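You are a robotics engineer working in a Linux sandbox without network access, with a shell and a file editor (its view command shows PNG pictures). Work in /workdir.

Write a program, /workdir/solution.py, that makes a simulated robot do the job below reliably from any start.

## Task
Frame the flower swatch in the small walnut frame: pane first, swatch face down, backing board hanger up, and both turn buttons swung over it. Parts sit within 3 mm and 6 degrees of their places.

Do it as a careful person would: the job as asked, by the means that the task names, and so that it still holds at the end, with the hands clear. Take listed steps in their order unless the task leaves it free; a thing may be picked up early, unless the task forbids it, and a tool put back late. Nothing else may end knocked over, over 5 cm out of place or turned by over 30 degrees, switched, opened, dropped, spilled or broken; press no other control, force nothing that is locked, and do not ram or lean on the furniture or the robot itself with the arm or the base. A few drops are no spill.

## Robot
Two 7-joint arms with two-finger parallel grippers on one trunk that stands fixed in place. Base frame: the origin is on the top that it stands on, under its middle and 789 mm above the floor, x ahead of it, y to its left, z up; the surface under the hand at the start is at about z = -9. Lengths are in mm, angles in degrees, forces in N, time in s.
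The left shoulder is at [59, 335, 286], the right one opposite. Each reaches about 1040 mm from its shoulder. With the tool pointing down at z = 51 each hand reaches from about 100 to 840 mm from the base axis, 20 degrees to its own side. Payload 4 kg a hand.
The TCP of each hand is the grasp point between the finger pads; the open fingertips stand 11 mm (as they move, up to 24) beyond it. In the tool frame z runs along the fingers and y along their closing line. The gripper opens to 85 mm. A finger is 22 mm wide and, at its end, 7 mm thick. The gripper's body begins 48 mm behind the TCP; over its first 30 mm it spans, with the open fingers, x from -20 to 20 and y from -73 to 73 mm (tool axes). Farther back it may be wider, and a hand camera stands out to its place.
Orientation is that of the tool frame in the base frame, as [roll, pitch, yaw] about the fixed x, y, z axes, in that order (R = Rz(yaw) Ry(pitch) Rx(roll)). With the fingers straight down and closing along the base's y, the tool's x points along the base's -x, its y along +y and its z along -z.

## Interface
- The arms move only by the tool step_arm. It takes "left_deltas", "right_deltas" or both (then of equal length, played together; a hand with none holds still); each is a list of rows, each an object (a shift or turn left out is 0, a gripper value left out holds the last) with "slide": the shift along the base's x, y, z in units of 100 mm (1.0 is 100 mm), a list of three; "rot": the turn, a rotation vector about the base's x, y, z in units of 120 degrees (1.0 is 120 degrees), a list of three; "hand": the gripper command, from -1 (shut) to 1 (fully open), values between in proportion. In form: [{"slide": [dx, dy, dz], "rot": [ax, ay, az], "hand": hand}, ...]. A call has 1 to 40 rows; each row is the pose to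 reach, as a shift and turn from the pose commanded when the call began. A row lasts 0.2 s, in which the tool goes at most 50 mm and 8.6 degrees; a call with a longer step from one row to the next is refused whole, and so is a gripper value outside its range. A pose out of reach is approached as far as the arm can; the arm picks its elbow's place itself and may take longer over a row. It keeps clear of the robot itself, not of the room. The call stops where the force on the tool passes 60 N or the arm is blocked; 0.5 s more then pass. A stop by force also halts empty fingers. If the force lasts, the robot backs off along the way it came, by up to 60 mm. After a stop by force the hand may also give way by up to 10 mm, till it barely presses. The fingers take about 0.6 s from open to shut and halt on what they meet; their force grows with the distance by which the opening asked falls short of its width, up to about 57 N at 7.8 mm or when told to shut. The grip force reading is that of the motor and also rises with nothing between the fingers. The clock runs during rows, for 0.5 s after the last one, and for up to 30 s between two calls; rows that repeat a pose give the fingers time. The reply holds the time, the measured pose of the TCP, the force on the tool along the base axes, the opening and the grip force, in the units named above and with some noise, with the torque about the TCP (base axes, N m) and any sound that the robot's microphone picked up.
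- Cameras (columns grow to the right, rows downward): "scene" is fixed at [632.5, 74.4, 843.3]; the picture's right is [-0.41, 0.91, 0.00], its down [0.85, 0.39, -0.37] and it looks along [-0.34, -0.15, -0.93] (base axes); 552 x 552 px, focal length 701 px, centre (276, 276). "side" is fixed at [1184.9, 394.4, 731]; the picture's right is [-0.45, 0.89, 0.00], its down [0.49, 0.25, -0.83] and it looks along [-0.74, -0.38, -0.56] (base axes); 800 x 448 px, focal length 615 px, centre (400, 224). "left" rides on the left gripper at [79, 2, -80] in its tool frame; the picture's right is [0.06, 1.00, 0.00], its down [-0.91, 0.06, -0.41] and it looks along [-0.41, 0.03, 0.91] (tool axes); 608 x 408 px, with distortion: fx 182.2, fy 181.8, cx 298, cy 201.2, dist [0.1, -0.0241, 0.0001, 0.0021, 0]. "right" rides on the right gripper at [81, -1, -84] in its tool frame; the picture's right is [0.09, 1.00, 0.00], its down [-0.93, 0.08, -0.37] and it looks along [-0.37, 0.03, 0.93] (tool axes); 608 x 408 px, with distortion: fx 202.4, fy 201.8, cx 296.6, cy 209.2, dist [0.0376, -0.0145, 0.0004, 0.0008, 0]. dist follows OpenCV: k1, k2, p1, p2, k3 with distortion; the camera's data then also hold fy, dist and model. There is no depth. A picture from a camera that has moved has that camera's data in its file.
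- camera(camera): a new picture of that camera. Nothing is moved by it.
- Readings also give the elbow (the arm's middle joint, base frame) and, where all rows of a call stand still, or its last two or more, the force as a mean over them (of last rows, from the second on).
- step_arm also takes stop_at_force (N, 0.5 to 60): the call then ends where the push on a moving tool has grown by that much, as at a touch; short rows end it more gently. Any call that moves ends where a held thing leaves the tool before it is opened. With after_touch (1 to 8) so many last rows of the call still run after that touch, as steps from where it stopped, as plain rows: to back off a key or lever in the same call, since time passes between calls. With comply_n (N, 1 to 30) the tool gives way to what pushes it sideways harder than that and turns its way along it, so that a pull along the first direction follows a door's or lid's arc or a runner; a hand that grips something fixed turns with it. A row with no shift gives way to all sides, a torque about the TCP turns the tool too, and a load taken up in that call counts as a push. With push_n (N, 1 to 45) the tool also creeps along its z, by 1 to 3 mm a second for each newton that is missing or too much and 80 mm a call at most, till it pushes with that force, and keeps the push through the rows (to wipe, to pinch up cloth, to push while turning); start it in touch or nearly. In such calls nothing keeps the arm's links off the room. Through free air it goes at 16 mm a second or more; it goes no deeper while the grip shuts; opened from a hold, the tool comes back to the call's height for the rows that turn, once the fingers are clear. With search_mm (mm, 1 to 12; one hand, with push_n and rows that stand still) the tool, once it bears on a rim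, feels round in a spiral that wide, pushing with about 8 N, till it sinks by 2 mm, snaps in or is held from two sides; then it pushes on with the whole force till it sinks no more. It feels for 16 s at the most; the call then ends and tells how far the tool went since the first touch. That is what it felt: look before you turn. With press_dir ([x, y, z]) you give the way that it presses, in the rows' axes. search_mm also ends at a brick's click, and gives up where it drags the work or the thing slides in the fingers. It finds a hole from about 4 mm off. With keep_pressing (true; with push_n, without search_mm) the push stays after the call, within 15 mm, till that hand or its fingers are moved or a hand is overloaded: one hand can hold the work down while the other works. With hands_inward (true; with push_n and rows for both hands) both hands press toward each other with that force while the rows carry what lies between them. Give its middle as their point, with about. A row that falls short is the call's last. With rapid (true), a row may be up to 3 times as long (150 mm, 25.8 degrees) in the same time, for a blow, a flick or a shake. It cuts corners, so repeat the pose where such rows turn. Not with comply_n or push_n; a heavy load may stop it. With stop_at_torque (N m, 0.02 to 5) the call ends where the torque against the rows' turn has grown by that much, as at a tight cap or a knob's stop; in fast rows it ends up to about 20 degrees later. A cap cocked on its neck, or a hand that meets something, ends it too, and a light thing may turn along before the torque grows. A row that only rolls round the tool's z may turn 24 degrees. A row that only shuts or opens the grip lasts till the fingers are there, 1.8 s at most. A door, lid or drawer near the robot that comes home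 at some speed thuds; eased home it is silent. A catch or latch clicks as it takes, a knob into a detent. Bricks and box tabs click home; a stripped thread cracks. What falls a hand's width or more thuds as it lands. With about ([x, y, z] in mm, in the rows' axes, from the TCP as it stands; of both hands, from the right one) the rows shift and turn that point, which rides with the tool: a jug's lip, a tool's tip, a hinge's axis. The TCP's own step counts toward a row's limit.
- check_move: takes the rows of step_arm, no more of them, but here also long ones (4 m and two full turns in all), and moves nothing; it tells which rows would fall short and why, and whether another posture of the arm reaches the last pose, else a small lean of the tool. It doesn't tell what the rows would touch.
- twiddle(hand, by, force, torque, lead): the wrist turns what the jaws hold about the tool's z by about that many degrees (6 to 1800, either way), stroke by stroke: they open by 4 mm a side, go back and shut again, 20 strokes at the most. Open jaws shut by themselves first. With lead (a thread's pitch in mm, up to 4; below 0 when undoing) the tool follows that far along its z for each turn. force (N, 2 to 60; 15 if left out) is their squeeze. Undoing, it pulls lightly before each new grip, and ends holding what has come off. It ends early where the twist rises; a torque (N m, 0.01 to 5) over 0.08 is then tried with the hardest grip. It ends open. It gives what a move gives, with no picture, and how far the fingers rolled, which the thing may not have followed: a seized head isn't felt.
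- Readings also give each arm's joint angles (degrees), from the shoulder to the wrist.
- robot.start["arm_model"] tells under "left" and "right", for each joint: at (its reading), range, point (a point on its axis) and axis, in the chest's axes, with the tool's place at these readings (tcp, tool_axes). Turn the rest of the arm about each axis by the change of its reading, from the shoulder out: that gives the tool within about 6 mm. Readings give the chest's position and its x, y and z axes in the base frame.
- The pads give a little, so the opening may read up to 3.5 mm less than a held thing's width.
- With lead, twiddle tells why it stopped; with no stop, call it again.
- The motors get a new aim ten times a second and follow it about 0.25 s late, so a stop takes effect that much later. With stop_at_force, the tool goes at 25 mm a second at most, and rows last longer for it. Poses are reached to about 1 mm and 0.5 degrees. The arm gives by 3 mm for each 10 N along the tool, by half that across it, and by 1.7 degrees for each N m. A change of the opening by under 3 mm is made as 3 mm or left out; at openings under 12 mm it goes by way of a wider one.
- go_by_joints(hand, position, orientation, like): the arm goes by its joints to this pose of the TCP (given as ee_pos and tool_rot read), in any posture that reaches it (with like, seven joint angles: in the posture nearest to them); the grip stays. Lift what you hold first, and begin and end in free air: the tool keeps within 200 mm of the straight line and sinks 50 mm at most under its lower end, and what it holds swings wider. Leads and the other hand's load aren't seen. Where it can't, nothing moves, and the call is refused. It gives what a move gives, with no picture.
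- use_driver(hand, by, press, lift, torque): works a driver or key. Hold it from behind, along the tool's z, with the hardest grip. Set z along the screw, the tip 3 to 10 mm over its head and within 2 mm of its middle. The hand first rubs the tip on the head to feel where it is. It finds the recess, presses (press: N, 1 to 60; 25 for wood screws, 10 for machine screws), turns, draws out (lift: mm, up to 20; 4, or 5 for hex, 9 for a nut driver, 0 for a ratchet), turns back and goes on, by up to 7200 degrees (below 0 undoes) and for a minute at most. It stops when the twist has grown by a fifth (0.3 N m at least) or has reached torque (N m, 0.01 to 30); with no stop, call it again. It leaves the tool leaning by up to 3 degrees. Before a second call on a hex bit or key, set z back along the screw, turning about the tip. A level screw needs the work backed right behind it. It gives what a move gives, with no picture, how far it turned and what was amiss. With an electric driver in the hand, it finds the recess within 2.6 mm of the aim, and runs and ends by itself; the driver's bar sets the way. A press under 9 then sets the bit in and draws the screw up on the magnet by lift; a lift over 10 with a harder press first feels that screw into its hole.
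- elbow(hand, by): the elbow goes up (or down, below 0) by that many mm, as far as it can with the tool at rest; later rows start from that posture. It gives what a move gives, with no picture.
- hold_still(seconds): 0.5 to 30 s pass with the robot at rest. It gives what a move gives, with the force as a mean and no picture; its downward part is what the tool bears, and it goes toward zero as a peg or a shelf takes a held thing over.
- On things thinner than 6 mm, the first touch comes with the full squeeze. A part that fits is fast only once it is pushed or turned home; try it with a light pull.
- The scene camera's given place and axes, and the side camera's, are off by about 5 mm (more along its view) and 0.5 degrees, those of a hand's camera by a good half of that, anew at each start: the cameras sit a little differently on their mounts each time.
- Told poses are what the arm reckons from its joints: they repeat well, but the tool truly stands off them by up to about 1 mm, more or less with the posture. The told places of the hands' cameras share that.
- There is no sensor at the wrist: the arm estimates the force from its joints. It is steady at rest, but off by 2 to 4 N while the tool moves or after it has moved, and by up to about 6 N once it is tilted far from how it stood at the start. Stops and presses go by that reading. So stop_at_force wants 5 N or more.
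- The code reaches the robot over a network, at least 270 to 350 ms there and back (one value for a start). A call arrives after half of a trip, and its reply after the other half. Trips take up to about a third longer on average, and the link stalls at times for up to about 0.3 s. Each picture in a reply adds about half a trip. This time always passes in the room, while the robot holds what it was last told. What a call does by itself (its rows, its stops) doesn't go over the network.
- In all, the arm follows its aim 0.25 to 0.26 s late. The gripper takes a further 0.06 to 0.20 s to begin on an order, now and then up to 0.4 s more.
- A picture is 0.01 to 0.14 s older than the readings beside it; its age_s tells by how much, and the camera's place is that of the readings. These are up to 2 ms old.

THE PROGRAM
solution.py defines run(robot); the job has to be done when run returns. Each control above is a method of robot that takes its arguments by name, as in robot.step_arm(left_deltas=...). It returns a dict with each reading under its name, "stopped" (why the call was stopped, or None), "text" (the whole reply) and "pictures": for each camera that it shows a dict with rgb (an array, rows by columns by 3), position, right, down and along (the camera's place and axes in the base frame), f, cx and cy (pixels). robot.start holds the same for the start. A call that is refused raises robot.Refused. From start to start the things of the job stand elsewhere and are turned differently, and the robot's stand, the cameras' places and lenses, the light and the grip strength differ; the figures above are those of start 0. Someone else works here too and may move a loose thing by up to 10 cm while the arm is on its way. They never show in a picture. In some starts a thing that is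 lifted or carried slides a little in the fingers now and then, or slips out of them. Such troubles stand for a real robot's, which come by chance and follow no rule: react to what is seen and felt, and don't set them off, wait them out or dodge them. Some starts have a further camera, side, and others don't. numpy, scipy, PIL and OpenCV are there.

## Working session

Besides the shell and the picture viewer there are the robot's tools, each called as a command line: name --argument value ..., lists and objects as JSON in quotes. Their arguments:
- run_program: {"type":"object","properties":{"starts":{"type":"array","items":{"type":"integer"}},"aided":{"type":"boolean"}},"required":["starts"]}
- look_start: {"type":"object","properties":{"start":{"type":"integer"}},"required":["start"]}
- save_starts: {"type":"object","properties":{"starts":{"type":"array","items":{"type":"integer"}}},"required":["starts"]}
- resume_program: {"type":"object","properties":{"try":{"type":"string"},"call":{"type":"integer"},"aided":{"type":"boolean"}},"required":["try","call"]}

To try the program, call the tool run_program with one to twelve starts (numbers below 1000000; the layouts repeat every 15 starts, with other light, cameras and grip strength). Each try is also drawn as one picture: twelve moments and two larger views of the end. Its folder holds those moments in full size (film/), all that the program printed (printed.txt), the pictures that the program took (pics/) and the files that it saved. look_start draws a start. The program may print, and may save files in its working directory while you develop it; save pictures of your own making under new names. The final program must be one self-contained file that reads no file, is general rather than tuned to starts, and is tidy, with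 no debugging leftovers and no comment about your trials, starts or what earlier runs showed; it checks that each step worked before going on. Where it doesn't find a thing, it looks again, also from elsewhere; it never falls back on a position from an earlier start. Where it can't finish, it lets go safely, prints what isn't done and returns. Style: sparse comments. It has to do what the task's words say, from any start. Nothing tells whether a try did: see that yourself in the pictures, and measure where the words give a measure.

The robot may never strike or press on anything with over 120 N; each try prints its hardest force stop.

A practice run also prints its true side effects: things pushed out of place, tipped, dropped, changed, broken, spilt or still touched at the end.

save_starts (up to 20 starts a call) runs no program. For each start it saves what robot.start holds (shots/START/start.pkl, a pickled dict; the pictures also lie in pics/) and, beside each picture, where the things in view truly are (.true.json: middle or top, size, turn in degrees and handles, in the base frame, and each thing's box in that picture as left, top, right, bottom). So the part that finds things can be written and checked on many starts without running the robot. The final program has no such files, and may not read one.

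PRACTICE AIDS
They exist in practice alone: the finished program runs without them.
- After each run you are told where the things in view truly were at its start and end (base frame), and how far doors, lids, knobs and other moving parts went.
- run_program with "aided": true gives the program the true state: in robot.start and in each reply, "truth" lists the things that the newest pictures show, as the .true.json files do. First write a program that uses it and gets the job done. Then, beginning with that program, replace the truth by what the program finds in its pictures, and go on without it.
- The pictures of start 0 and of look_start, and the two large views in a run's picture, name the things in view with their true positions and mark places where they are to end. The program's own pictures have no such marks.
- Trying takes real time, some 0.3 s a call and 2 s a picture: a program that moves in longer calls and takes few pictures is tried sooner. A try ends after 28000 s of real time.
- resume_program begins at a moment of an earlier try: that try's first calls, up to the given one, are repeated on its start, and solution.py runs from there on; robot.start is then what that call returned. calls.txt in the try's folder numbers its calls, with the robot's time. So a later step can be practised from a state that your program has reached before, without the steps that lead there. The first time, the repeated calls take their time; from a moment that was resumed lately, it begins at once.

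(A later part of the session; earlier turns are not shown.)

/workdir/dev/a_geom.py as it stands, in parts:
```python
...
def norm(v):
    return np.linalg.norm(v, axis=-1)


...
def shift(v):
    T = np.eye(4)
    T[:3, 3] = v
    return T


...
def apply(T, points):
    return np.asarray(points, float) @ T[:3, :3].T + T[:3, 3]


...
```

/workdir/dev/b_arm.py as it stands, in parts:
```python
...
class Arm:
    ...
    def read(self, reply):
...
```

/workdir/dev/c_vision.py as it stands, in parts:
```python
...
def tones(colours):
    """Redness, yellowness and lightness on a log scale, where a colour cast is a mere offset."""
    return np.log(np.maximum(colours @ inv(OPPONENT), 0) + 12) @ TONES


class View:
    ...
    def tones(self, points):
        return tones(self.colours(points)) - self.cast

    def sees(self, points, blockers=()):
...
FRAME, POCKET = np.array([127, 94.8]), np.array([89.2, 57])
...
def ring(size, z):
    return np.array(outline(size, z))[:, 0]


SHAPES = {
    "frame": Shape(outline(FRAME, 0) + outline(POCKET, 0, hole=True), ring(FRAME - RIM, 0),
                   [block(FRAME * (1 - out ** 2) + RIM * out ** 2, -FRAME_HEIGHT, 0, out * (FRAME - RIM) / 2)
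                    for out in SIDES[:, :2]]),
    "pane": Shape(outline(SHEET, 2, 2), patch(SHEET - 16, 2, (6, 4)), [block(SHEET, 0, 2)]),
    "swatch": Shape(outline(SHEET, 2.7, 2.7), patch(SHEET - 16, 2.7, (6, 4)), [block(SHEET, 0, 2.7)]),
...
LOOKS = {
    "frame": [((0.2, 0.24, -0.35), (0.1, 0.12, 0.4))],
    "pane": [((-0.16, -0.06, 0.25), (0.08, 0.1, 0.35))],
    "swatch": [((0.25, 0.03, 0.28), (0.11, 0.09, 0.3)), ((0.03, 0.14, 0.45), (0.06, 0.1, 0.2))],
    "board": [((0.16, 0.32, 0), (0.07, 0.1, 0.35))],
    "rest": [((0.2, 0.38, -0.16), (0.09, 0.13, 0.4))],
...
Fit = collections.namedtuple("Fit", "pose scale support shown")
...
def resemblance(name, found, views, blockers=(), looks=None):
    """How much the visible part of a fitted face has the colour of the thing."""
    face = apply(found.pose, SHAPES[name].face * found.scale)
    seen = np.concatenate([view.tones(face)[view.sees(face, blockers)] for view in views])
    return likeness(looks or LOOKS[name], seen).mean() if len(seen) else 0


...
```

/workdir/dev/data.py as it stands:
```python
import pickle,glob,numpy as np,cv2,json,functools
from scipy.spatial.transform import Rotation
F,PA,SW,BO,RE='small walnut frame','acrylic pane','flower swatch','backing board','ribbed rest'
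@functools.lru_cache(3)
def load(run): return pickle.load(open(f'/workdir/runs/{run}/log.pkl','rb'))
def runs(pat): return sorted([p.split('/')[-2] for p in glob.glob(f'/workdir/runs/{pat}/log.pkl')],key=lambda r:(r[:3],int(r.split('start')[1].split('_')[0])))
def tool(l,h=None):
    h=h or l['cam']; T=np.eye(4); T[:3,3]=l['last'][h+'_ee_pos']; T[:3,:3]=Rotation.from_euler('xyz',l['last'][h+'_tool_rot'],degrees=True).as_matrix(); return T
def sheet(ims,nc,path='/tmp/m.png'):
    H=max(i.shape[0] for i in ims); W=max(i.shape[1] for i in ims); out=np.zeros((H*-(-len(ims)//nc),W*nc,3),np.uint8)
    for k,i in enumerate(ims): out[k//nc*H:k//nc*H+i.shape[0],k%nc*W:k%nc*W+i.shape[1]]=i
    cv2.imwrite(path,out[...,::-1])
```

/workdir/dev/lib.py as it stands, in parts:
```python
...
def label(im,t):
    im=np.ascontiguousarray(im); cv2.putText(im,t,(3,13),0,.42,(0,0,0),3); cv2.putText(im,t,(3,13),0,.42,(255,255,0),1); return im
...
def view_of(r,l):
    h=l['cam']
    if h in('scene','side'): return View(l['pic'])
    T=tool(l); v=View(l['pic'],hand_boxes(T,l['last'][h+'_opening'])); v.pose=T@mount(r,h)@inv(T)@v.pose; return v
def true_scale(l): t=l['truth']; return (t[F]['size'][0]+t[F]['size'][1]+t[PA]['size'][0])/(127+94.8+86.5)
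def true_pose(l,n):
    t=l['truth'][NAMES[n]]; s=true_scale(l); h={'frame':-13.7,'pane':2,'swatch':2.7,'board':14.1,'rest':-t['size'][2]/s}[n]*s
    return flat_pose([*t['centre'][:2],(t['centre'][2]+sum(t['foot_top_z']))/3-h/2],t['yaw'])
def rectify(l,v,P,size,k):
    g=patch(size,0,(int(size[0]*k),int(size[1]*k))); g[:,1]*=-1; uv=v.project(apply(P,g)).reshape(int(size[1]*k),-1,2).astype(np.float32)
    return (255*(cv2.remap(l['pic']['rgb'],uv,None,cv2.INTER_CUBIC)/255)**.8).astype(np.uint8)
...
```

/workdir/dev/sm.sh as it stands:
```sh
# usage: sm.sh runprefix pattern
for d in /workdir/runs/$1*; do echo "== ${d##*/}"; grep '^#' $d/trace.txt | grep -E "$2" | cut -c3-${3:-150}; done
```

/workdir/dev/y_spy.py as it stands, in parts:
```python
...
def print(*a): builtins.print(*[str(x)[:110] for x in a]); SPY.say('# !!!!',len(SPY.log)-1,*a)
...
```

```bash
cd /workdir/dev && sh sm.sh 018_start122 '.' | sed -n 12,34p; echo; sh sm.sh 018_start124 '.' | sed -n 1,75p
```

```text
17 find:pane sup0.98 s1.013 err[ 0.7  0.2 -0.4] yaw0.5 tilt0.3/0
17 refresh_rest sup0.81 err[ 3.3  0.1 -0.6] yaw0.6 tilt0.0/0
18 approach:pane right
18 take:pane cost2.7 lean25 floorFalse w54.8 o54.8 sq6.0 [ 0.   0.  -1.6]
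19 in_hand:pane err[-0.8  2.2  5.2] yaw-3.1 tilt3.6/7
19 frame_in sup0.79 err[ 0.1 -0.  -0.7] yaw0.4 tilt0.0/0
20 in_hand:pane err[ 0.4  0.1 -0.3] yaw-0.1 tilt6.4/7
20 frame_in sup0.68 err[ 0.6  0.  -0.7] yaw0.2 tilt0.0/0
21 in_hand:pane err[ 0.5  0.4 -0.3] yaw0.5 tilt0.0/0
21 frame_in sup0.59 err[ 0.9 -0.2 -0.8] yaw-0.3 tilt0.0/0
21 drop_in:pane
23 find:frame sup0.74 s1.007 err[ 0.2  0.1 -0.7] yaw-0.3 tilt0.0/0 [-2.  6.] [0.0, 0.0]
23 find:pane sup0.98 s1.010 err[-0.2  0.2  0.5] yaw0.3 tilt1.5/0 REL [-0.2  0.4  0.7] -0.4 1.5
23 find:frame sup0.74 s1.007 err[ 0.2  0.1 -0.7] yaw-0.3 tilt0.0/0 [-2.  6.] [0.0, 0.0]
25 find:swatch sup0.99 s1.011 err[ 0.4  0.6 -0.1] yaw-0.3 tilt0.3/0
25 refresh_rest sup0.91 err[3.2 0.2 0.1] yaw-0.5 tilt0.0/0
26 approach:swatch right
26 pinched 2.6 [ 0.3 -1.5 -7.6]
26 scoop_up 35 -1 5.4 0.0 0 right
26 pinched 2.6 [  0.8  -0.7 -20.1]
27 frame_in sup0.73 err[ 0.8 -0.5 -0.3] yaw-0.4 tilt0.0/0
27 lay_in
29 find:frame sup0.77 s1.006 err[-0.1  0.  -0.5] yaw-0.2 tilt0.0/0 [-2.  3.] [0.0, 0.0]

== 018_start124
0 survey ['board', 'swatch', 'pane', 'frame', 'rest']
8 map_tall_things 271
10 find:frame sup0.91 s0.926 err[ 0.6  1.2 -0.1] yaw-0.4 tilt0.0/0 [2. 5.] [0.0, 0.0]
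12 find:board sup0.96 s0.926 err[0.4 0.9 0.7] yaw0.4 tilt6.4/6
13 approach:board left
13 take:board cost0.0 lean0 floorFalse w11.1 o11.1 sq8.0 [0.  0.  5.5]
!!!! 13 Trying again: stopped in row 14 (left hand): the held thing left the tool; the commanded pose is now the measured one
13 back_off
18 find:board sup0.99 s0.923 err[0.4 0.3 0.5] yaw-0.1 tilt1.5/0
19 approach:board left
19 take:board cost0.0 lean0 floorFalse w11.1 o11.1 sq8.0 [0.  0.  5.5]
!!!! 19 Trying again: stopped in row 13 (left hand): the held thing left the tool; the commanded pose is now the measured one
19 back_off
21 find:frame sup0.82 s0.927 err[ 0.2  0.8 -0.5] yaw-0.4 tilt0.0/0 [6. 2.] [0.0, 0.0]
23 find:pane sup0.97 s0.930 err[-0.2  0.8 -0.6] yaw0.0 tilt0.4/0
23 refresh_rest sup0.91 err[-9.2  0.8 -0.3] yaw-0.2 tilt0.0/0
24 approach:pane right
24 take:pane cost3.4 lean25 floorFalse w50.4 o50.3 sq6.0 [ 4.   0.  -1.5]
25 in_hand:pane err[-0.2 -0.5 -0.4] yaw-0.7 tilt0.8/1
25 frame_in sup0.84 err[ 0.1  0.3 -0.6] yaw-0.6 tilt0.0/0
26 in_hand:pane err[-0.  -0.1 -0.1] yaw-0.1 tilt0.7/1
26 frame_in sup0.75 err[-0.  -0.3 -0.2] yaw-0.6 tilt0.0/0
26 drop_in:pane
28 find:frame sup0.77 s0.937 err[-1.1 -0.3 -1.7] yaw-0.5 tilt0.0/0 [ 1. -1.] [0.0, 0.0]
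28 find:pane sup0.98 s0.927 err[-0.8  0.3  0.9] yaw-0.4 tilt0.4/0 REL [0.4 0.5 2. ] 0.1 0.4
28 find:frame sup0.77 s0.937 err[-1.1 -0.3 -1.7] yaw-0.5 tilt0.0/0 [ 3. -0.] [0.0, 0.0]
30 find:swatch sup0.96 s0.934 err[-1.1  0.7 -0.3] yaw-0.1 tilt0.8/0
30 refresh_rest sup0.76 err[-9.2 -0.4 -0.1] yaw-0.2 tilt0.0/0
31 approach:swatch right
31 pinched 3.0 [ 0.3 -1.  -7.5]
31 scoop_up 35 -1 5.1 0.0 0 right
31 pinched 3.0 [  0.4  -0.6 -19.4]
32 frame_in sup0.77 err[-0.6 -0.2 -1. ] yaw-0.4 tilt0.0/0
32 lay_in
34 find:frame sup0.68 s0.938 err[-0.5  0.9 -1.7] yaw-0.5 tilt0.0/0 [-1.  3.] [0.0, 0.0]
34 find:swatch sup0.86 s0.937 err[-1.   0.9  0.2] yaw-0.2 tilt3.2/180 REL [ 0.5 -0.2  1.8] 0.3 3.2
34 find:frame sup0.68 s0.939 err[-0.5  0.9 -1.8] yaw-0.5 tilt0.0/0 [-1.  3.] [0.0, 0.0]
36 find:board sup0.98 s0.928 err[ 0.6 -0.1  9.3] yaw-0.3 tilt1.3/180
37 approach:board left
!!!! 37 Trying again: the fingers did not close on the board
37 back_off
39 find:frame sup0.76 s0.928 err[ 0.8  0.8 -0.7] yaw-0.2 tilt0.0/0 [7. 2.] [0.0, 0.0]
41 find:board sup0.98 s0.927 err[ 0.4 -0.   9.6] yaw-0.4 tilt1.3/180
42 approach:board left
!!!! 42 Trying again: the fingers did not close on the board
42 back_off
44 find:frame sup0.78 s0.928 err[ 0.7  1.  -0.7] yaw-0.2 tilt0.0/0 [8. 2.] [0.0, 0.0]
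46 find:board sup0.99 s0.925 err[0.3 0.  9.9] yaw-0.4 tilt1.2/180
47 approach:board left
!!!! 47 Trying again: the fingers did not close on the board
47 back_off
49 find:frame sup0.77 s0.925 err[ 0.6  0.8 -0.1] yaw-0.2 tilt0.0/0 [6. 1.] [0.0, 0.0]
51 find:board sup0.99 s0.930 err[0.5 0.2 8.8] yaw-0.4 tilt0.9/180
52 approach:board left
!!!! 52 Trying again: the fingers did not close on the board
52 back_off
54 find:frame sup0.77 s0.926 err[ 0.4  0.5 -0.1] yaw-0.1 tilt0.0/0 [3. 1.] [0.0, 0.0]
56 find:board sup0.97 s0.924 err[-0.2  0.2 10. ] yaw-0.3 tilt1.6/180
57 approach:board left
!!!! 57 Trying again: the fingers did not close on the board
57 back_off
59 find:frame sup0.69 s0.930 err[ 0.3  1.2 -0.8] yaw-0.3 tilt0.0/0 [0. 1.] [0.0, 0.0]
61 find:board sup0.95 s0.924 err[ 0.4  0.2 10. ] yaw-0.3 tilt1.7/180
62 approach:board left
!!!! 62 Trying again: the fingers did not close on the board
62 back_off
64 find:frame sup0.81 s0.924 err[1.1 1.3 0.4] yaw-0.2 tilt0.0/0 [2. 5.] [0.0, 0.0]
66 find:board sup0.97 s0.925 err[0.  0.6 9.6] yaw-0.4 tilt1.6/180
67 approach:board left
!!!! 67 Trying again: the fingers did not close on the board
67 back_off
69 find:frame sup0.81 s0.928 err[ 0.9  1.4 -0.3] yaw-0.2 tilt0.0/0 [1. 3.] [0.0, 0.0]
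71 find:board sup0.95 s0.922 err[ 0.4  0.4 10.3] yaw-0.4 tilt1.7/180
72 approach:board left
```

```bash
cd /workdir/dev && cat lib.py; cat ed.py
```

```text
import glob as _g
for _f in sorted(_g.glob('/workdir/dev/[a-h]_*.py')): exec(compile(open(_f).read(),_f,'exec'))
from data import *
np.set_printoptions(precision=2,suppress=True,linewidth=200)
def overlay(pic,view,shape,pose,scale,size=300,margin=12,extra=()):
    P=view.project(apply(pose,shape.edges[:,:2]*scale)); lo,hi=P.reshape(-1,2).min(0)-margin,P.reshape(-1,2).max(0)+margin; k=size/(hi-lo).max(); c=(lo+hi)/2
    im=cv2.warpAffine((255*(pic['rgb']/255)**.8).astype(np.uint8),np.array([[k,0,size/2-k*c[0]],[0,k,size/2-k*c[1]]]),(size,size),flags=cv2.INTER_CUBIC)
    for p in ((P.mean(1)-c)*k+size/2): cv2.circle(im,tuple((p*16).round().astype(int)),20,(255,0,0),-1,cv2.LINE_AA,4)
    for p in extra: cv2.circle(im,tuple((((view.project(p)-c)*k+size/2)*16).round().astype(int)),20,(0,255,0),-1,cv2.LINE_AA,4)
    return im
def label(im,t):
    im=np.ascontiguousarray(im); cv2.putText(im,t,(3,13),0,.42,(0,0,0),3); cv2.putText(im,t,(3,13),0,.42,(255,255,0),1); return im
NAMES={'frame':F,'pane':PA,'swatch':SW,'board':BO,'rest':RE}
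@functools.lru_cache(None)
def mount(r,h):
    M=[mount_error(View(l['pic']),tool(l),85) for l in load(r) if l['cam']==h and l['last'][h+'_opening']>84]
    return np.mean([m for m,s in M if s>.75] or [np.eye(4)],0)
def view_of(r,l):
    h=l['cam']
    if h in('scene','side'): return View(l['pic'])
    T=tool(l); v=View(l['pic'],hand_boxes(T,l['last'][h+'_opening'])); v.pose=T@mount(r,h)@inv(T)@v.pose; return v
def true_scale(l): t=l['truth']; return (t[F]['size'][0]+t[F]['size'][1]+t[PA]['size'][0])/(127+94.8+86.5)
def true_pose(l,n):
    t=l['truth'][NAMES[n]]; s=true_scale(l); h={'frame':-13.7,'pane':2,'swatch':2.7,'board':14.1,'rest':-t['size'][2]/s}[n]*s
    return flat_pose([*t['centre'][:2],(t['centre'][2]+sum(t['foot_top_z']))/3-h/2],t['yaw'])
def rectify(l,v,P,size,k):
    g=patch(size,0,(int(size[0]*k),int(size[1]*k))); g[:,1]*=-1; uv=v.project(apply(P,g)).reshape(int(size[1]*k),-1,2).astype(np.float32)
    return (255*(cv2.remap(l['pic']['rgb'],uv,None,cv2.INTER_CUBIC)/255)**.8).astype(np.uint8)
def pairs(L,tag):
    I=[i for i,l in enumerate(L) if l['tag']==tag and l['cam'] in('left','right')]
    return [(L[a],L[b]) for a,b in zip(I[::2],I[1::2])]

def known(l,n): return Fit(*l['known'][n])
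def bench(l):
    b=Job.__new__(Job); b.known={k:Fit(*v) for k,v in l['known'].items()}; b.scale=l['scale']; b.scales=[b.scale]; b.table=l['table']; b.tall=l['tall']; b.buttons=[0,0]; return b
class FakeRobot:
    def __init__(s,start,last): s.start=dict(pickle.load(open(f'/workdir/shots/{start%15}/start.pkl','rb'))); s.start.update(last)
def arms_of(r,l): R=FakeRobot(int(r.split('start')[1].split('_')[0]),l['last']); return [Arm(R,'left'),Arm(R,'right')]
def sub(f,*prs):
    p='/workdir/dev/'+f; s=open(p).read()
    for a,b in zip(prs[::2],prs[1::2]):
        if isinstance(a,tuple):
            i=s.index(a[0]); j=s.index(a[1],i+1) if a[1] else len(s); s=s[:i]+b+s[j:]
        else:
            assert s.count(a)==1,(s.count(a),a); s=s.replace(a,b)
    open(p,'w').write(s)
```

```bash
cd /workdir/dev && grep -n "~ board" ../runs/018_start124/trace.txt | head -20; sed -n '/take:board/,/find:frame/p' ../runs/018_start124/trace.txt | head -50 | cut -c1-170; python3 - <<'EOF'
exec(open('lib.py').read())
A=load('018_start122'); B=load('018_start124')
ims=[A[28]['pic']['rgb'],A[29]['pic']['rgb'],B[35]['pic']['rgb'],B[37]['pic']['rgb']]
cv2.imwrite('/tmp/m.png',np.vstack([np.hstack(ims[:2]),np.hstack(ims[2:])])[...,::-1])
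print(B[37]['truth'][BO])
EOF
```

```text
45:      ~ board [378.0, -226.0, 31.0] 85.0 6 [19.0, 42.0]
48:      ~ board [156.0, -202.0, 3.0] 119.0 0 [-3.0, 10.0]
77:      ~ board [155.0, -202.0, 16.0] 119.0 0 [9.0, 22.0]
80:      ~ board [191.0, -196.0, 5.0] 90.0 163 [-9.0, 18.0]
83:      ~ board [189.0, -196.0, 3.0] 90.0 180 [-3.0, 10.0]
   pic 13 left take:board/approach:board
# 13 approach:board left
   take:board l 5 t 74.0 [377.1, -222.1, 53.6] F [-1.5, 0.2, 1.1] o 28.9 0.1 [63 54  5 70 -5 50 37]
   take:board l 8 t 76.5 [377.1, -223.0, 41.4] F [-1.1, -0.1, 2.1] o 28.9 0.2 [63 55  5 70 -5 49 37]
   take:board l 2 t 77.9 [377.1, -222.8, 41.1] F [-1.1, -0.1, 2.1] o 12.9 0.0 [63 55  5 70 -5 49 37]
   take:board l 3 t 79.6 [377.1, -222.8, 41.1] F [-1.1, -0.2, 2.1] o 11.1 29.0 [63 55  5 70 -5 49 37]
   take:board l 5 t 81.5 [377.3, -223.2, 53.6] F [-0.8, -0.1, -0.8] o 11.1 29.4 [63 54  6 69 -6 51 38]
      ~ board [378.0, -226.0, 31.0] 85.0 6 [19.0, 42.0]
# 13 take:board cost0.0 lean0 floorFalse w11.1 o11.1 sq8.0 [0.  0.  5.5]
   set_down:board l 20 t 85.0 [120.6, -189.4, 61.3] F [0.5, 0.1, -0.7] o 3.0 0.0 [ 94  44  17  91 -16  46 -16] stopped in row 14 (left hand): the held thing left the tool
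      ~ board [156.0, -202.0, 3.0] 119.0 0 [-3.0, 10.0]
# !!!! 13 Trying again: stopped in row 14 (left hand): the held thing left the tool; the commanded pose is now the measured one
   back_off l 2 t 86.6 [120.5, -189.4, 61.3] F [0.6, 0.2, -0.7] o 14.8 0.0 [ 94  44  17  90 -16  46 -16]
   back_off l 5 t 88.5 [120.5, -189.7, 91.6] F [-0.7, 0.1, -2.1] o 14.8 0.1 [ 94  42  17  89 -14  50 -17]
# 13 back_off
   check_move l 6 every row is in reach
   find:board l 14 t 92.5 [388.8, -167.4, 100.3] F [-1.0, -0.5, 0.1] o 14.8 0.1 [ 65  50  18  69 -16  63   4]
   find:board l 2 t 94.3 [388.7, -167.5, 100.4] F [-1.0, -0.8, 0.1] o 85.1 0.0 [ 65  50  18  69 -16  63   3]
   pic 14 left /find:board
   find:board l 8 t 97.4 [320.1, -226.4, 100.7] F [1.6, 1.3, 0.3] o 85.1 0.1 [ 73  52  18  64 -16  66  -6]
   pic 15 left /find:board
   find:board l 23 t 103.5 [434.0, 333.3, 286.2] F [0.5, -0.7, -1.1] o 85.1 0.1 [19 11 23 99 -4 71 66]
   pic 16 scene /find:board
   check_move l 9 every row is in reach
   find:board l 27 t 111.2 [200.8, -174.4, 94.4] F [0.9, -0.6, -0.5] o 85.1 0.1 [76 42  3 87 -3 51 35]
   pic 17 left /find:board
   find:board l 8 t 114.2 [115.0, -148.6, 94.7] F [0.5, -0.6, 0.9] o 85.1 0.1 [86 37  4 97 -4 46 26]
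   pic 18 left /find:board
# 18 find:board sup0.99 s0.923 err[0.4 0.3 0.5] yaw-0.1 tilt1.5/0
   check_move l 14 every row is in reach
   approach:board l 2 t 117.3 [115.0, -148.6, 94.6] F [0.6, -0.6, 0.9] o 29.6 0.0 [86 37  4 97 -4 46 26]
   approach:board l 12 t 120.5 [157.3, -201.0, 51.2] F [-0.2, 0.8, 0.5] o 29.6 0.0 [ 87  47  14  86 -15  48  -6]
   pic 19 left take:board/approach:board
# 19 approach:board left
   take:board l 5 t 122.9 [157.0, -200.9, 38.8] F [0.5, 0.1, 1.0] o 29.6 0.0 [ 87  48  14  87 -16  46  -6]
   take:board l 8 t 125.3 [157.1, -201.6, 26.2] F [0.4, 0.0, 1.7] o 29.6 0.0 [ 86  49  13  87 -16  45  -6]
   take:board l 2 t 127.2 [157.1, -201.6, 26.5] F [0.3, 0.0, 1.8] o 12.9 0.0 [ 86  49  13  87 -16  45  -6]
   take:board l 3 t 128.9 [157.1, -201.7, 26.6] F [0.3, 0.0, 1.9] o 11.1 29.4 [ 86  49  13  87 -16  45  -6]
   take:board l 6 t 131.0 [156.9, -202.2, 38.9] F [-0.3, -0.2, -1.1] o 11.1 29.2 [ 87  48  13  87 -16  46  -6]
      ~ board [155.0, -202.0, 16.0] 119.0 0 [9.0, 22.0]
# 19 take:board cost0.0 lean0 floorFalse w11.1 o11.1 sq8.0 [0.  0.  5.5]
   set_down:board l 36 t 134.3 [130.9, -194.1, 156.9] F [0.9, -0.8, -0.3] o 3.0 0.0 [87 37  9 83 -8 60 14] heard: thud stopped in row 13 (left hand): the held thing left 
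      ~ board [191.0, -196.0, 5.0] 90.0 163 [-9.0, 18.0]
# !!!! 19 Trying again: stopped in row 13 (left hand): the held thing left the tool; the commanded pose is now the measured one
   back_off l 2 t 135.8 [130.7, -194.1, 157.0] F [0.6, -0.6, -0.1] o 14.8 0.1 [87 37  9 83 -8 60 14]
      ~ board [189.0, -196.0, 3.0] 90.0 180 [-3.0, 10.0]
   back_off l 5 t 137.6 [130.4, -194.2, 186.7] F [0.7, -0.2, -1.6] o 14.8 0.0 [87 35  9 81 -7 64 13]
# 19 back_off
   check_move l 6 every row is in reach
   find:frame l 15 t 141.9 [415.0, -167.8, 97.7] F [0.7, 0.4, 0.9] o 14.8 0.0 [55 52  2 64 -2 64 64]
{'name': 'backing board', 'centre': [189.0, -196.0, 3.0], 'size': [80.0, 51.0, 13.0], 'yaw': 90.0, 'tilt': 180, 'foot_top_z': [-3.0, 10.0]}
```

View /tmp/m.png

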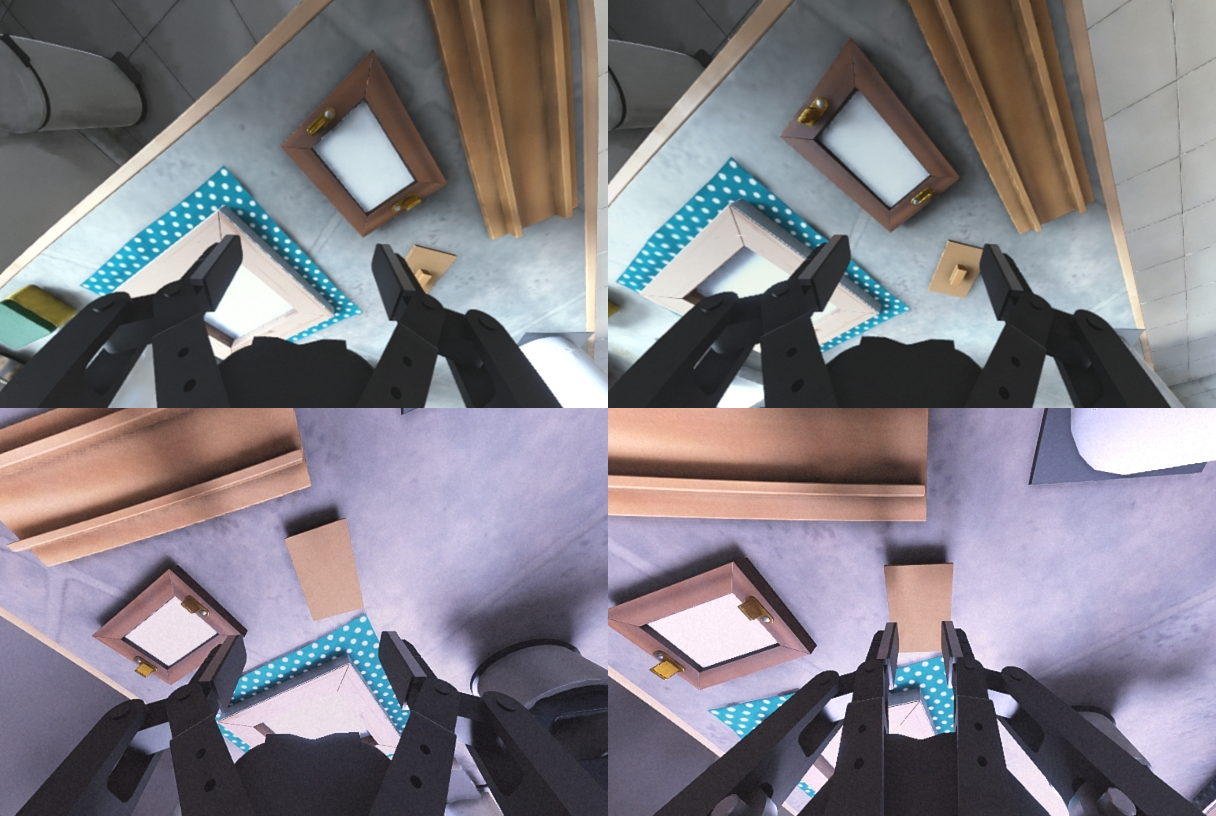

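```bash
cd /workdir/dev && cat data.py | head -30; cat > t30.py <<'EOF'
exec(open('lib.py').read())
import multiprocessing as mp
def one(r):
    out=[]
    try: L=load(r)
    except Exception: return out
    for i,l in enumerate(L):
        if not l['tag'].endswith('find:frame') or l['cam'] not in('left','right') or 'known' not in l: continue
        t=l['truth']
        if not all(k in t for k in(F,PA,SW,BO)): continue
        inn=lambda k: norm(np.subtract(t[k]['centre'],t[F]['centre'])[:2])<3 and t[k]['foot_top_z'][1]<t[F]['foot_top_z'][1]-2
        near=lambda k: norm(np.subtract(t[k]['centre'],t[F]['centre'])[:2])<70
        if near(BO): continue
        n='swatch' if inn(SW) else 'pane' if inn(PA) and not near(SW) else None
        if not n: continue
        v=view_of(r,l); s=true_scale(l); P=true_pose(l,n); Fp=true_pose(l,'frame')
        face=apply(P,SHAPES[n].face*s); rim=apply(Fp,SHAPES['frame'].face*s); outer=apply(Fp,ring(FRAME+36,-13.7)*s)
        a=np.median(v.tones(face),0); b=np.median(v.tones(rim),0); c=np.median(v.tones(outer)[v.sees(outer)],0)
        f=Fit(P,s,1,1)
        out.append((r,i,n,a,b,c,resemblance(n,f,[v],(),LOOKS['pane']),resemblance(n,f,[v],(),LOOKS['swatch']),rectify(l,v,P@shift(Z*2),(100,66),1.0)))
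    return out
if __name__=='__main__':
    R=[r.split('/')[-2] for r in sorted(_g.glob('/workdir/runs/0[01]*/log.pkl')) if r.split('/')[-2]>='007']
    with mp.Pool(6) as p: O=sum(p.map(one,R,1),[])
    pickle.dump(O,open('/tmp/t30.pkl','wb'))
    for n in('pane','swatch'):
        for nm,f in(('abs',lambda o:o[3]),('rim',lambda o:o[3]-o[4]),('table',lambda o:o[3]-o[5])):
            A=np.array([f(o) for o in O if o[2]==n]); print(n,nm,len(A),*np.percentile(A,[0,2,50,98,100],0).T)
    for o in O:
        if (o[2]=='pane')!=(o[6]>o[7]) or abs(o[6]-o[7])<.1: print(*o[:6],round(o[6],2),round(o[7],2))
EOF
python3 t30.py; nproc
```

```text
import pickle,glob,numpy as np,cv2,json,functools
from scipy.spatial.transform import Rotation
F,PA,SW,BO,RE='small walnut frame','acrylic pane','flower swatch','backing board','ribbed rest'
@functools.lru_cache(3)
def load(run): return pickle.load(open(f'/workdir/runs/{run}/log.pkl','rb'))
def runs(pat): return sorted([p.split('/')[-2] for p in glob.glob(f'/workdir/runs/{pat}/log.pkl')],key=lambda r:(r[:3],int(r.split('start')[1].split('_')[0])))
def tool(l,h=None):
    h=h or l['cam']; T=np.eye(4); T[:3,3]=l['last'][h+'_ee_pos']; T[:3,:3]=Rotation.from_euler('xyz',l['last'][h+'_tool_rot'],degrees=True).as_matrix(); return T
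def sheet(ims,nc,path='/tmp/m.png'):
    H=max(i.shape[0] for i in ims); W=max(i.shape[1] for i in ims); out=np.zeros((H*-(-len(ims)//nc),W*nc,3),np.uint8)
    for k,i in enumerate(ims): out[k//nc*H:k//nc*H+i.shape[0],k%nc*W:k%nc*W+i.shape[1]]=i
    cv2.imwrite(path,out[...,::-1])
pane abs 212 [-0.3  -0.29 -0.17 -0.09 -0.07] [-0.2  -0.17 -0.09  0.03  0.11] [-0.05 -0.    0.17  0.46  0.6 ]
pane rim 212 [-0.62 -0.6  -0.38 -0.25 -0.22] [-0.52 -0.49 -0.29 -0.1  -0.03] [0.14 0.2  0.44 0.86 0.94]
pane table 212 [-0.25 -0.24 -0.16 -0.07 -0.05] [-0.15 -0.12 -0.06  0.1   0.14] [-0.05 -0.03  0.15  0.55  0.66]
swatch abs 210 [-0.06 -0.05 -0.    0.18  0.21] [-0.05 -0.05  0.09  0.2   0.23] [0.14 0.22 0.46 0.63 0.67]
swatch rim 210 [-0.35 -0.34 -0.21  0.01  0.05] [-0.35 -0.34 -0.12  0.07  0.11] [0.42 0.44 0.73 0.96 0.99]
swatch table 210 [-0.03 -0.02  0.    0.23  0.26] [-0.01 -0.    0.15  0.27  0.27] [0.07 0.11 0.45 0.69 0.73]
011_start6 57 swatch [-0.03  0.01  0.52] [ 0.2   0.28 -0.33] [-0.02 -0.14 -0.  ] 0.54 0.62
011_start6 58 swatch [-0.03  0.02  0.49] [ 0.12  0.11 -0.2 ] [-0.03 -0.15 -0.02] 0.56 0.63
011_start6 67 swatch [-0.03  0.01  0.52] [ 0.19  0.28 -0.33] [-0.01 -0.14 -0.  ] 0.54 0.62
011_start6 68 swatch [-0.04  0.02  0.48] [ 0.12  0.12 -0.2 ] [-0.03 -0.15 -0.04] 0.57 0.63
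011_start6 77 swatch [-0.03  0.02  0.5 ] [ 0.19  0.29 -0.34] [-0.01 -0.13 -0.02] 0.54 0.64
011_start6 78 swatch [-0.04  0.01  0.49] [ 0.12  0.11 -0.16] [-0.03 -0.15 -0.03] 0.57 0.62
018_start117 29 swatch [-0.04  0.    0.43] [ 0.23  0.22 -0.42] [-0.01 -0.04 -0.07] 0.62 0.57
018_start118 34 pane [-0.07  0.11  0.46] [ 0.25  0.21 -0.14] [-0.   -0.03  0.07] 0.48 0.58
018_start118 35 pane [-0.07  0.09  0.4 ] [ 0.17  0.12 -0.15] [-0.01 -0.02  0.04] 0.54 0.59
018_start122 28 swatch [-0.05 -0.04  0.62] [ 0.28  0.3  -0.35] [-0.03 -0.03 -0.07] 0.62 0.37
018_start122 29 swatch [-0.06 -0.05  0.27] [ 0.24  0.2  -0.59] [-0.05 -0.06 -0.37] 0.74 0.31
018_start122 37 swatch [-0.05 -0.04  0.56] [ 0.29  0.31 -0.4 ] [-0.03 -0.04 -0.12] 0.63 0.41
018_start122 38 swatch [-0.05 -0.05  0.25] [ 0.24  0.21 -0.59] [-0.04 -0.06 -0.37] 0.73 0.31
018_start122 46 swatch [-0.02 -0.01  0.4 ] [ 0.31  0.33 -0.55] [-0.01 -0.01 -0.25] 0.56 0.59
018_start122 47 swatch [-0.04 -0.01  0.44] [ 0.29  0.32 -0.51] [-0.03 -0.02 -0.23] 0.64 0.52
018_start122 57 swatch [-0.04 -0.04  0.46] [ 0.24  0.17 -0.36] [-0.04 -0.05 -0.16] 0.66 0.42
018_start122 58 swatch [-0.05 -0.05  0.42] [ 0.25  0.18 -0.43] [-0.04 -0.05 -0.25] 0.68 0.4
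018_start122 66 swatch [-0.02 -0.01  0.35] [ 0.33  0.29 -0.6 ] [-0.   -0.01 -0.29] 0.58 0.55
018_start122 67 swatch [-0.04 -0.02  0.45] [ 0.3   0.29 -0.52] [-0.03 -0.02 -0.18] 0.64 0.5
018_start122 75 swatch [-0.04 -0.04  0.57] [ 0.29  0.31 -0.42] [-0.03 -0.04 -0.14] 0.62 0.42
018_start122 76 swatch [-0.05 -0.05  0.29] [ 0.23  0.19 -0.58] [-0.05 -0.07 -0.38] 0.73 0.32
018_start122 86 swatch [-0.02 -0.01  0.38] [ 0.31  0.33 -0.57] [-0.   -0.01 -0.26] 0.58 0.56
018_start122 87 swatch [-0.04 -0.02  0.44] [ 0.29  0.31 -0.51] [-0.02 -0.02 -0.21] 0.65 0.49
018_start122 95 swatch [-0.04 -0.03  0.65] [ 0.31  0.27 -0.3 ] [-0.03 -0.03 -0.02] 0.56 0.4
018_start122 96 swatch [-0.05 -0.04  0.39] [ 0.25  0.17 -0.47] [-0.04 -0.05 -0.25] 0.7 0.41
018_start122 108 swatch [-0.04 -0.04  0.67] [ 0.3   0.27 -0.29] [-0.03 -0.04 -0.  ] 0.57 0.37
018_start122 109 swatch [-0.05 -0.04  0.37] [ 0.24  0.17 -0.53] [-0.04 -0.06 -0.26] 0.7 0.41
018_start122 115 swatch [-0.02 -0.01  0.39] [ 0.31  0.34 -0.54] [-0.   -0.   -0.26] 0.58 0.57
018_start122 116 swatch [-0.04 -0.02  0.45] [ 0.29  0.32 -0.5 ] [-0.02 -0.01 -0.19] 0.64 0.5
018_start122 126 swatch [-0.02 -0.01  0.37] [ 0.32  0.34 -0.59] [-0.   -0.01 -0.26] 0.58 0.56
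018_start122 127 swatch [-0.04 -0.01  0.46] [ 0.29  0.32 -0.48] [-0.02 -0.01 -0.18] 0.63 0.5
018_start122 133 swatch [-0.02 -0.01  0.41] [ 0.31  0.34 -0.52] [-0.01 -0.   -0.23] 0.58 0.57
018_start122 134 swatch [-0.04 -0.01  0.42] [ 0.29  0.32 -0.5 ] [-0.03 -0.01 -0.21] 0.65 0.5
018_start122 144 swatch [-0.04 -0.04  0.64] [ 0.31  0.28 -0.32] [-0.03 -0.03  0.03] 0.57 0.4
018_start122 145 swatch [-0.05 -0.05  0.43] [ 0.27  0.2  -0.48] [-0.04 -0.06 -0.17] 0.69 0.4
018_start122 153 swatch [-0.01 -0.    0.43] [ 0.3   0.31 -0.44] [-0.   -0.02 -0.19] 0.52 0.62
018_start122 154 swatch [-0.04 -0.03  0.45] [ 0.26  0.26 -0.42] [-0.03 -0.04 -0.11] 0.65 0.47
018_start122 162 swatch [-0.02 -0.01  0.41] [ 0.32  0.33 -0.54] [-0.   -0.01 -0.22] 0.56 0.6
018_start122 163 swatch [-0.04 -0.01  0.46] [ 0.29  0.33 -0.48] [-0.02 -0.01 -0.18] 0.61 0.53
018_start124 58 swatch [-0.03 -0.01  0.28] [ 0.25  0.27 -0.61] [ 0.   -0.05 -0.04] 0.58 0.53
018_start124 103 swatch [-0.03 -0.01  0.28] [ 0.25  0.26 -0.61] [ 0.   -0.05 -0.02] 0.58 0.54
2
```

```bash
cd /workdir/dev && for s in 116 118 119 120 125; do sh sm.sh 018_start$s '!!|take|nudge|REL|scoop_up|swing|set_down' 135; done
```

```text
== 018_start116
12 find:board sup0.95 s0.935 err[-0.1 -0.  -0.2] yaw-0.1 tilt0.6/0 REL [-15.3 -33.8   4.3] 23.1 0.6
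13 take:board cost0.0 lean0 floorFalse w11.1 o11.3 sq8.0 [0.  0.  5.5]
14 set_down:board
20 take:pane cost0.0 lean0 floorFalse w50.5 o50.4 sq6.0 [ 0.   0.  -6.5]
24 find:pane sup0.99 s0.929 err[-0.2 -0.1  0.5] yaw-0.1 tilt0.6/0 REL [-0.1 -0.   1.6] 0.1 0.6
27 scoop_up 35 -1 6.4 -0.0 0 right
30 find:swatch sup0.85 s0.927 err[0.1 0.4 1.6] yaw-0.5 tilt1.7/180 REL [ 0.5 -0.9  3.3] -0.0 1.7
33 take:board cost0.0 lean0 floorFalse w11.2 o11.3 sq8.0 [0.  0.  5.5]
38 find:board sup0.98 s0.924 err[ 0.2 -0.   1. ] yaw-0.6 tilt1.7/0 REL [1.  0.2 3.6] -0.1 1.7
39 take:board cost0.0 lean0 floorFalse w11.2 o11.3 sq8.0 [0.  0.  5.5]
45 find:board sup0.93 s0.924 err[-0.1 -0.1  1. ] yaw-0.4 tilt1.5/0 REL [1.  0.6 4.2] 0.0 1.5
46 take:board cost0.0 lean0 floorFalse w11.2 o11.3 sq8.0 [0.  0.  5.5]
50 find:board sup0.97 s0.927 err[-0.7  0.2  0.2] yaw-0.3 tilt1.8/0 REL [0.1 0.6 1.5] 0.1 1.8
51 swing_button (0, 90) [3. 9.] [88.2, 0.0]
54 swing_button (1, 90) [86.  2.] [88.2, 91.3]
!!!! 56 The swatch is framed.
== 018_start118
13 take:board cost0.0 lean0 floorFalse w11.0 o11.2 sq8.0 [0.  0.  5.5]
14 set_down:board
20 take:pane cost2.8 lean25 floorFalse w50.1 o49.9 sq6.0 [-2.   0.  -1.9]
24 find:pane sup1.00 s0.919 err[ 0.5 -0.4  0.5] yaw0.1 tilt0.1/0 REL [0.2 0.2 0.4] -0.8 0.1
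27 scoop_up 35 -1 6.7 0.0 0 right
31 find:swatch sup0.96 s0.921 err[ 0.5 -0.1  0.3] yaw-0.2 tilt7.6/6 REL [-3.7 18.9  7.8] 12.6 7.6
32 take:swatch cost2.1 lean12 floorFalse w50.0 o49.9 sq0.3 [ 0.   0.  -3.1]
33 set_down:swatch
38 scoop_up 35 1 6.7 0.0 0 right
41 find:swatch sup0.89 s0.919 err[-0.6 -0.7  1.1] yaw0.0 tilt2.7/180 REL [0.  0.3 0.6] -0.0 2.7
44 take:board cost0.0 lean0 floorFalse w11.0 o11.2 sq8.0 [0.  0.  5.5]
50 find:board sup0.94 s0.915 err[0.2 0.3 0.8] yaw0.5 tilt3.0/3 REL [-1.  -0.5  2.9] -0.5 3.0
51 take:board cost0.0 lean0 floorFalse w11.0 o11.2 sq8.0 [0.  0.  5.5]
56 find:board sup0.97 s0.913 err[ 0.1 -0.1  0.7] yaw0.6 tilt2.0/0 REL [-0.5 -0.3  1. ] -0.2 2.0
57 swing_button (1, 90) [5. 3.] [88.9, 0.0]
60 swing_button (0, 90) [ 5. 90.] [88.9, 88.3]
!!!! 62 The swatch is framed.
== 018_start119
16 take:pane cost3.2 lean25 floorFalse w50.4 o50.4 sq6.0 [ 4.   0.  -1.9]
21 take:board cost0.0 lean0 floorFalse w11.1 o11.2 sq8.0 [0.  0.  5.5]
22 set_down:board
25 find:pane sup0.98 s0.925 err[-0.8 -0.7  1.5] yaw-0.2 tilt0.3/0 REL [ 0.1 -0.4  0.5] -0.2 0.3
28 scoop_up 35 -1 6.5 -0.0 15 right
31 find:swatch sup0.86 s0.923 err[-0.4 -0.8  2. ] yaw-0.4 tilt1.4/180 REL [ 0.2 -0.3  0.9] -0.0 1.4
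34 take:board cost0.0 lean0 floorFalse w11.1 o11.2 sq8.0 [0.  0.  5.5]
!!!! 35 Trying again: stopped in row 2 (left hand): the held thing left the tool; the commanded pose is now the measured one
42 find:board sup0.99 s0.923 err[-0.  -0.7  1.8] yaw-0.1 tilt5.5/5 REL [0.2 3.9 3.2] 0.2 5.5
43 take:board cost0.0 lean0 floorFalse w11.1 o11.2 sq8.0 [0.  0.  5.5]
47 find:board sup0.98 s0.923 err[ 0.1 -0.1  1.3] yaw-0.2 tilt1.9/0 REL [0.4 0.2 0.8] 0.3 1.9
48 swing_button (0, 90) [2. 4.] [0.0, 89.2]
51 swing_button (1, 90) [88.  4.] [87.9, 89.2]
!!!! 53 The swatch is framed.
== 018_start120
13 take:board cost0.0 lean0 floorFalse w11.7 o11.5 sq8.0 [0.  0.  5.5]
14 set_down:board
20 take:pane cost2.9 lean25 floorFalse w53.0 o53.2 sq6.0 [ 2.   0.  -1.7]
24 find:pane sup0.97 s0.975 err[ 0.7 -0.   1.2] yaw0.2 tilt1.0/0 REL [ 0.1 -0.4  0.6] -0.3 1.0
!!!! 27 Trying again: stopped in row 14 (left hand): the held thing left the tool; the commanded pose is now the measured one
32 scoop_up 35 1 5.7 0.0 0 left
35 find:swatch sup0.92 s0.975 err[ 0.8 -1.1  1.3] yaw-0.4 tilt0.9/180 REL [-0.8  0.1  1. ] -0.2 0.9
38 take:board cost0.0 lean0 floorFalse w11.7 o12.0 sq8.0 [0.  0.  5.5]
44 find:board sup0.96 s0.975 err[0.3 0.4 0.7] yaw-0.5 tilt2.2/0 REL [ 0.7 -0.1  0.6] -0.1 2.2
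45 swing_button (0, 90) [2. 6.] [89.3, 0.0]
48 swing_button (1, 90) [84.  2.] [89.3, 89.4]
!!!! 50 The swatch is framed.
== 018_start125
13 take:board cost0.0 lean0 floorFalse w12.0 o12.0 sq8.0 [0.  0.  5.5]
14 set_down:board
20 take:pane cost3.1 lean25 floorFalse w54.5 o54.5 sq6.0 [ 2.   0.  -1.5]
26 find:pane sup0.97 s1.007 err[ 1.8 -0.3  0.1] yaw-0.6 tilt6.1/6 REL [1.4 0.7 4.3] -0.4 6.1
26 nudge:pane
28 find:pane sup0.96 s1.002 err[1.5 1.  1.7] yaw-0.1 tilt1.1/0 REL [0.6 0.6 2.1] 0.1 1.1
31 scoop_up 35 1 4.8 4.5 0 left
34 find:swatch sup0.88 s1.002 err[-0.  -0.2  0.9] yaw-0.3 tilt0.2/180 REL [-0.4 -0.6  0.3] -0.1 0.2
37 take:board cost0.0 lean0 floorFalse w12.0 o12.0 sq8.0 [0.  0.  5.5]
!!!! 37 Trying again: stopped in row 9 (left hand): the held thing left the tool; the commanded pose is now the measured one
44 take:board cost0.0 lean0 floorFalse w12.0 o12.5 sq8.0 [0.  0.  5.5]
49 find:board sup0.97 s0.999 err[ 0.  -0.6  1.3] yaw0.1 tilt3.5/3 REL [-1.1  0.5  2.9] 0.3 3.5
50 take:board cost0.0 lean0 floorFalse w12.0 o12.0 sq8.0 [0.  0.  5.5]
!!!! 50 Trying again: stopped in row 5 (left hand): the held thing left the tool; the commanded pose is now the measured one
52 find:board sup0.97 s0.998 err[0.8 0.4 1.2] yaw0.3 tilt2.1/0 REL [0.5 0.1 1. ] -0.6 2.1
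53 swing_button (0, 90) [1. 4.] [90.3, 0.0]
56 swing_button (1, 90) [89.  3.] [90.3, 89.2]
!!!! 58 The swatch is framed.
```

```bash
cd /workdir/dev && python3 - <<'EOF'
exec(open('lib.py').read())
O=pickle.load(open('/tmp/t30.pkl','rb'))
import collections
D=collections.defaultdict(lambda:collections.defaultdict(list))
for o in O: D[o[0]][o[2]].append(o)
rows=[]
for r,d in D.items():
    if d['pane'] and d['swatch']:
        p=np.array([o[3] for o in d['pane']]); s=np.array([o[3] for o in d['swatch']])
        rows.append((s[:,0].min()-p[:2,0].mean(),r,p[:2].mean(0),p[:,0].max()-p[:2,0].mean(),len(p),np.median(s,0)))
rows.sort(key=lambda x:x[0])
for x in rows[:10]: print(round(x[0],2),*x[1:])
print('pane drift'); rows.sort(key=lambda x:-x[3])
for x in rows[:5]: print(round(x[0],2),*x[1:])
print([x for x in rows if '122' in x[1]])
P=sorted([o for o in O if o[2]=='pane'],key=lambda o:-o[3][0])[:24]
seen=set(); S=[]
for o in sorted([o for o in O if o[2]=='swatch'],key=lambda o:o[3][0]):
    if sum(x[0]==o[0] for x in S)<2: S.append(o)
sheet([label(cv2.resize(o[8],None,fx=1.5,fy=1.5),f'{o[0][9:]} {o[2][0]} {o[3][0]:.2f}') for o in P+S[:24]],8)
EOF
```

```text
0.09 018_start117 [-0.12 -0.03  0.43] 0.024691224 2 [-0.03  0.02  0.45]
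0.12 016_start74 [-0.14 -0.11  0.39] 0.003420353 2 [-0.02  0.04  0.49]
0.12 013_start2 [-0.15 -0.01  0.45] 0.0011651516 2 [-0.03  0.07  0.45]
0.13 018_start124 [-0.15 -0.1   0.19] 0.00041604042 2 [-0.    0.11  0.44]
0.13 011_start6 [-0.17 -0.13  0.3 ] 0.0033937693 2 [-0.01  0.1   0.5 ]
0.14 018_start118 [-0.15 -0.01  0.38] 0.08203447 4 [-0.    0.12  0.51]
0.14 011_start2 [-0.17 -0.05  0.41] 0.0025885105 2 [-0.03  0.08  0.46]
0.14 011_start12 [-0.14 -0.1   0.13] 0.007889271 22 [0.   0.08 0.45]
0.14 016_start89 [-0.17 -0.12  0.28] 0.005997896 2 [-0.02  0.06  0.53]
0.15 013_start11 [-0.17 -0.11  0.24] 0.002470851 2 [-0.01  0.05  0.4 ]
pane drift
0.14 018_start118 [-0.15 -0.01  0.38] 0.08203447 4 [-0.    0.12  0.51]
0.21 011_start0 [-0.2  -0.02  0.46] 0.07773411 4 [0.02 0.14 0.52]
0.2 018_start120 [-0.17 -0.09  0.39] 0.051436067 4 [0.03 0.14 0.57]
0.2 011_start76 [-0.19 -0.03  0.27] 0.03188181 2 [0.01 0.11 0.34]
0.18 018_start115 [-0.19 -0.05  0.15] 0.027276754 2 [0.   0.09 0.32]
[(np.float32(0.16832888), '018_start122', array([-0.22, -0.12,  0.41], dtype=float32), np.float32(0.0015012026), 2, array([-0.04, -0.02,  0.43], dtype=float32))]
```

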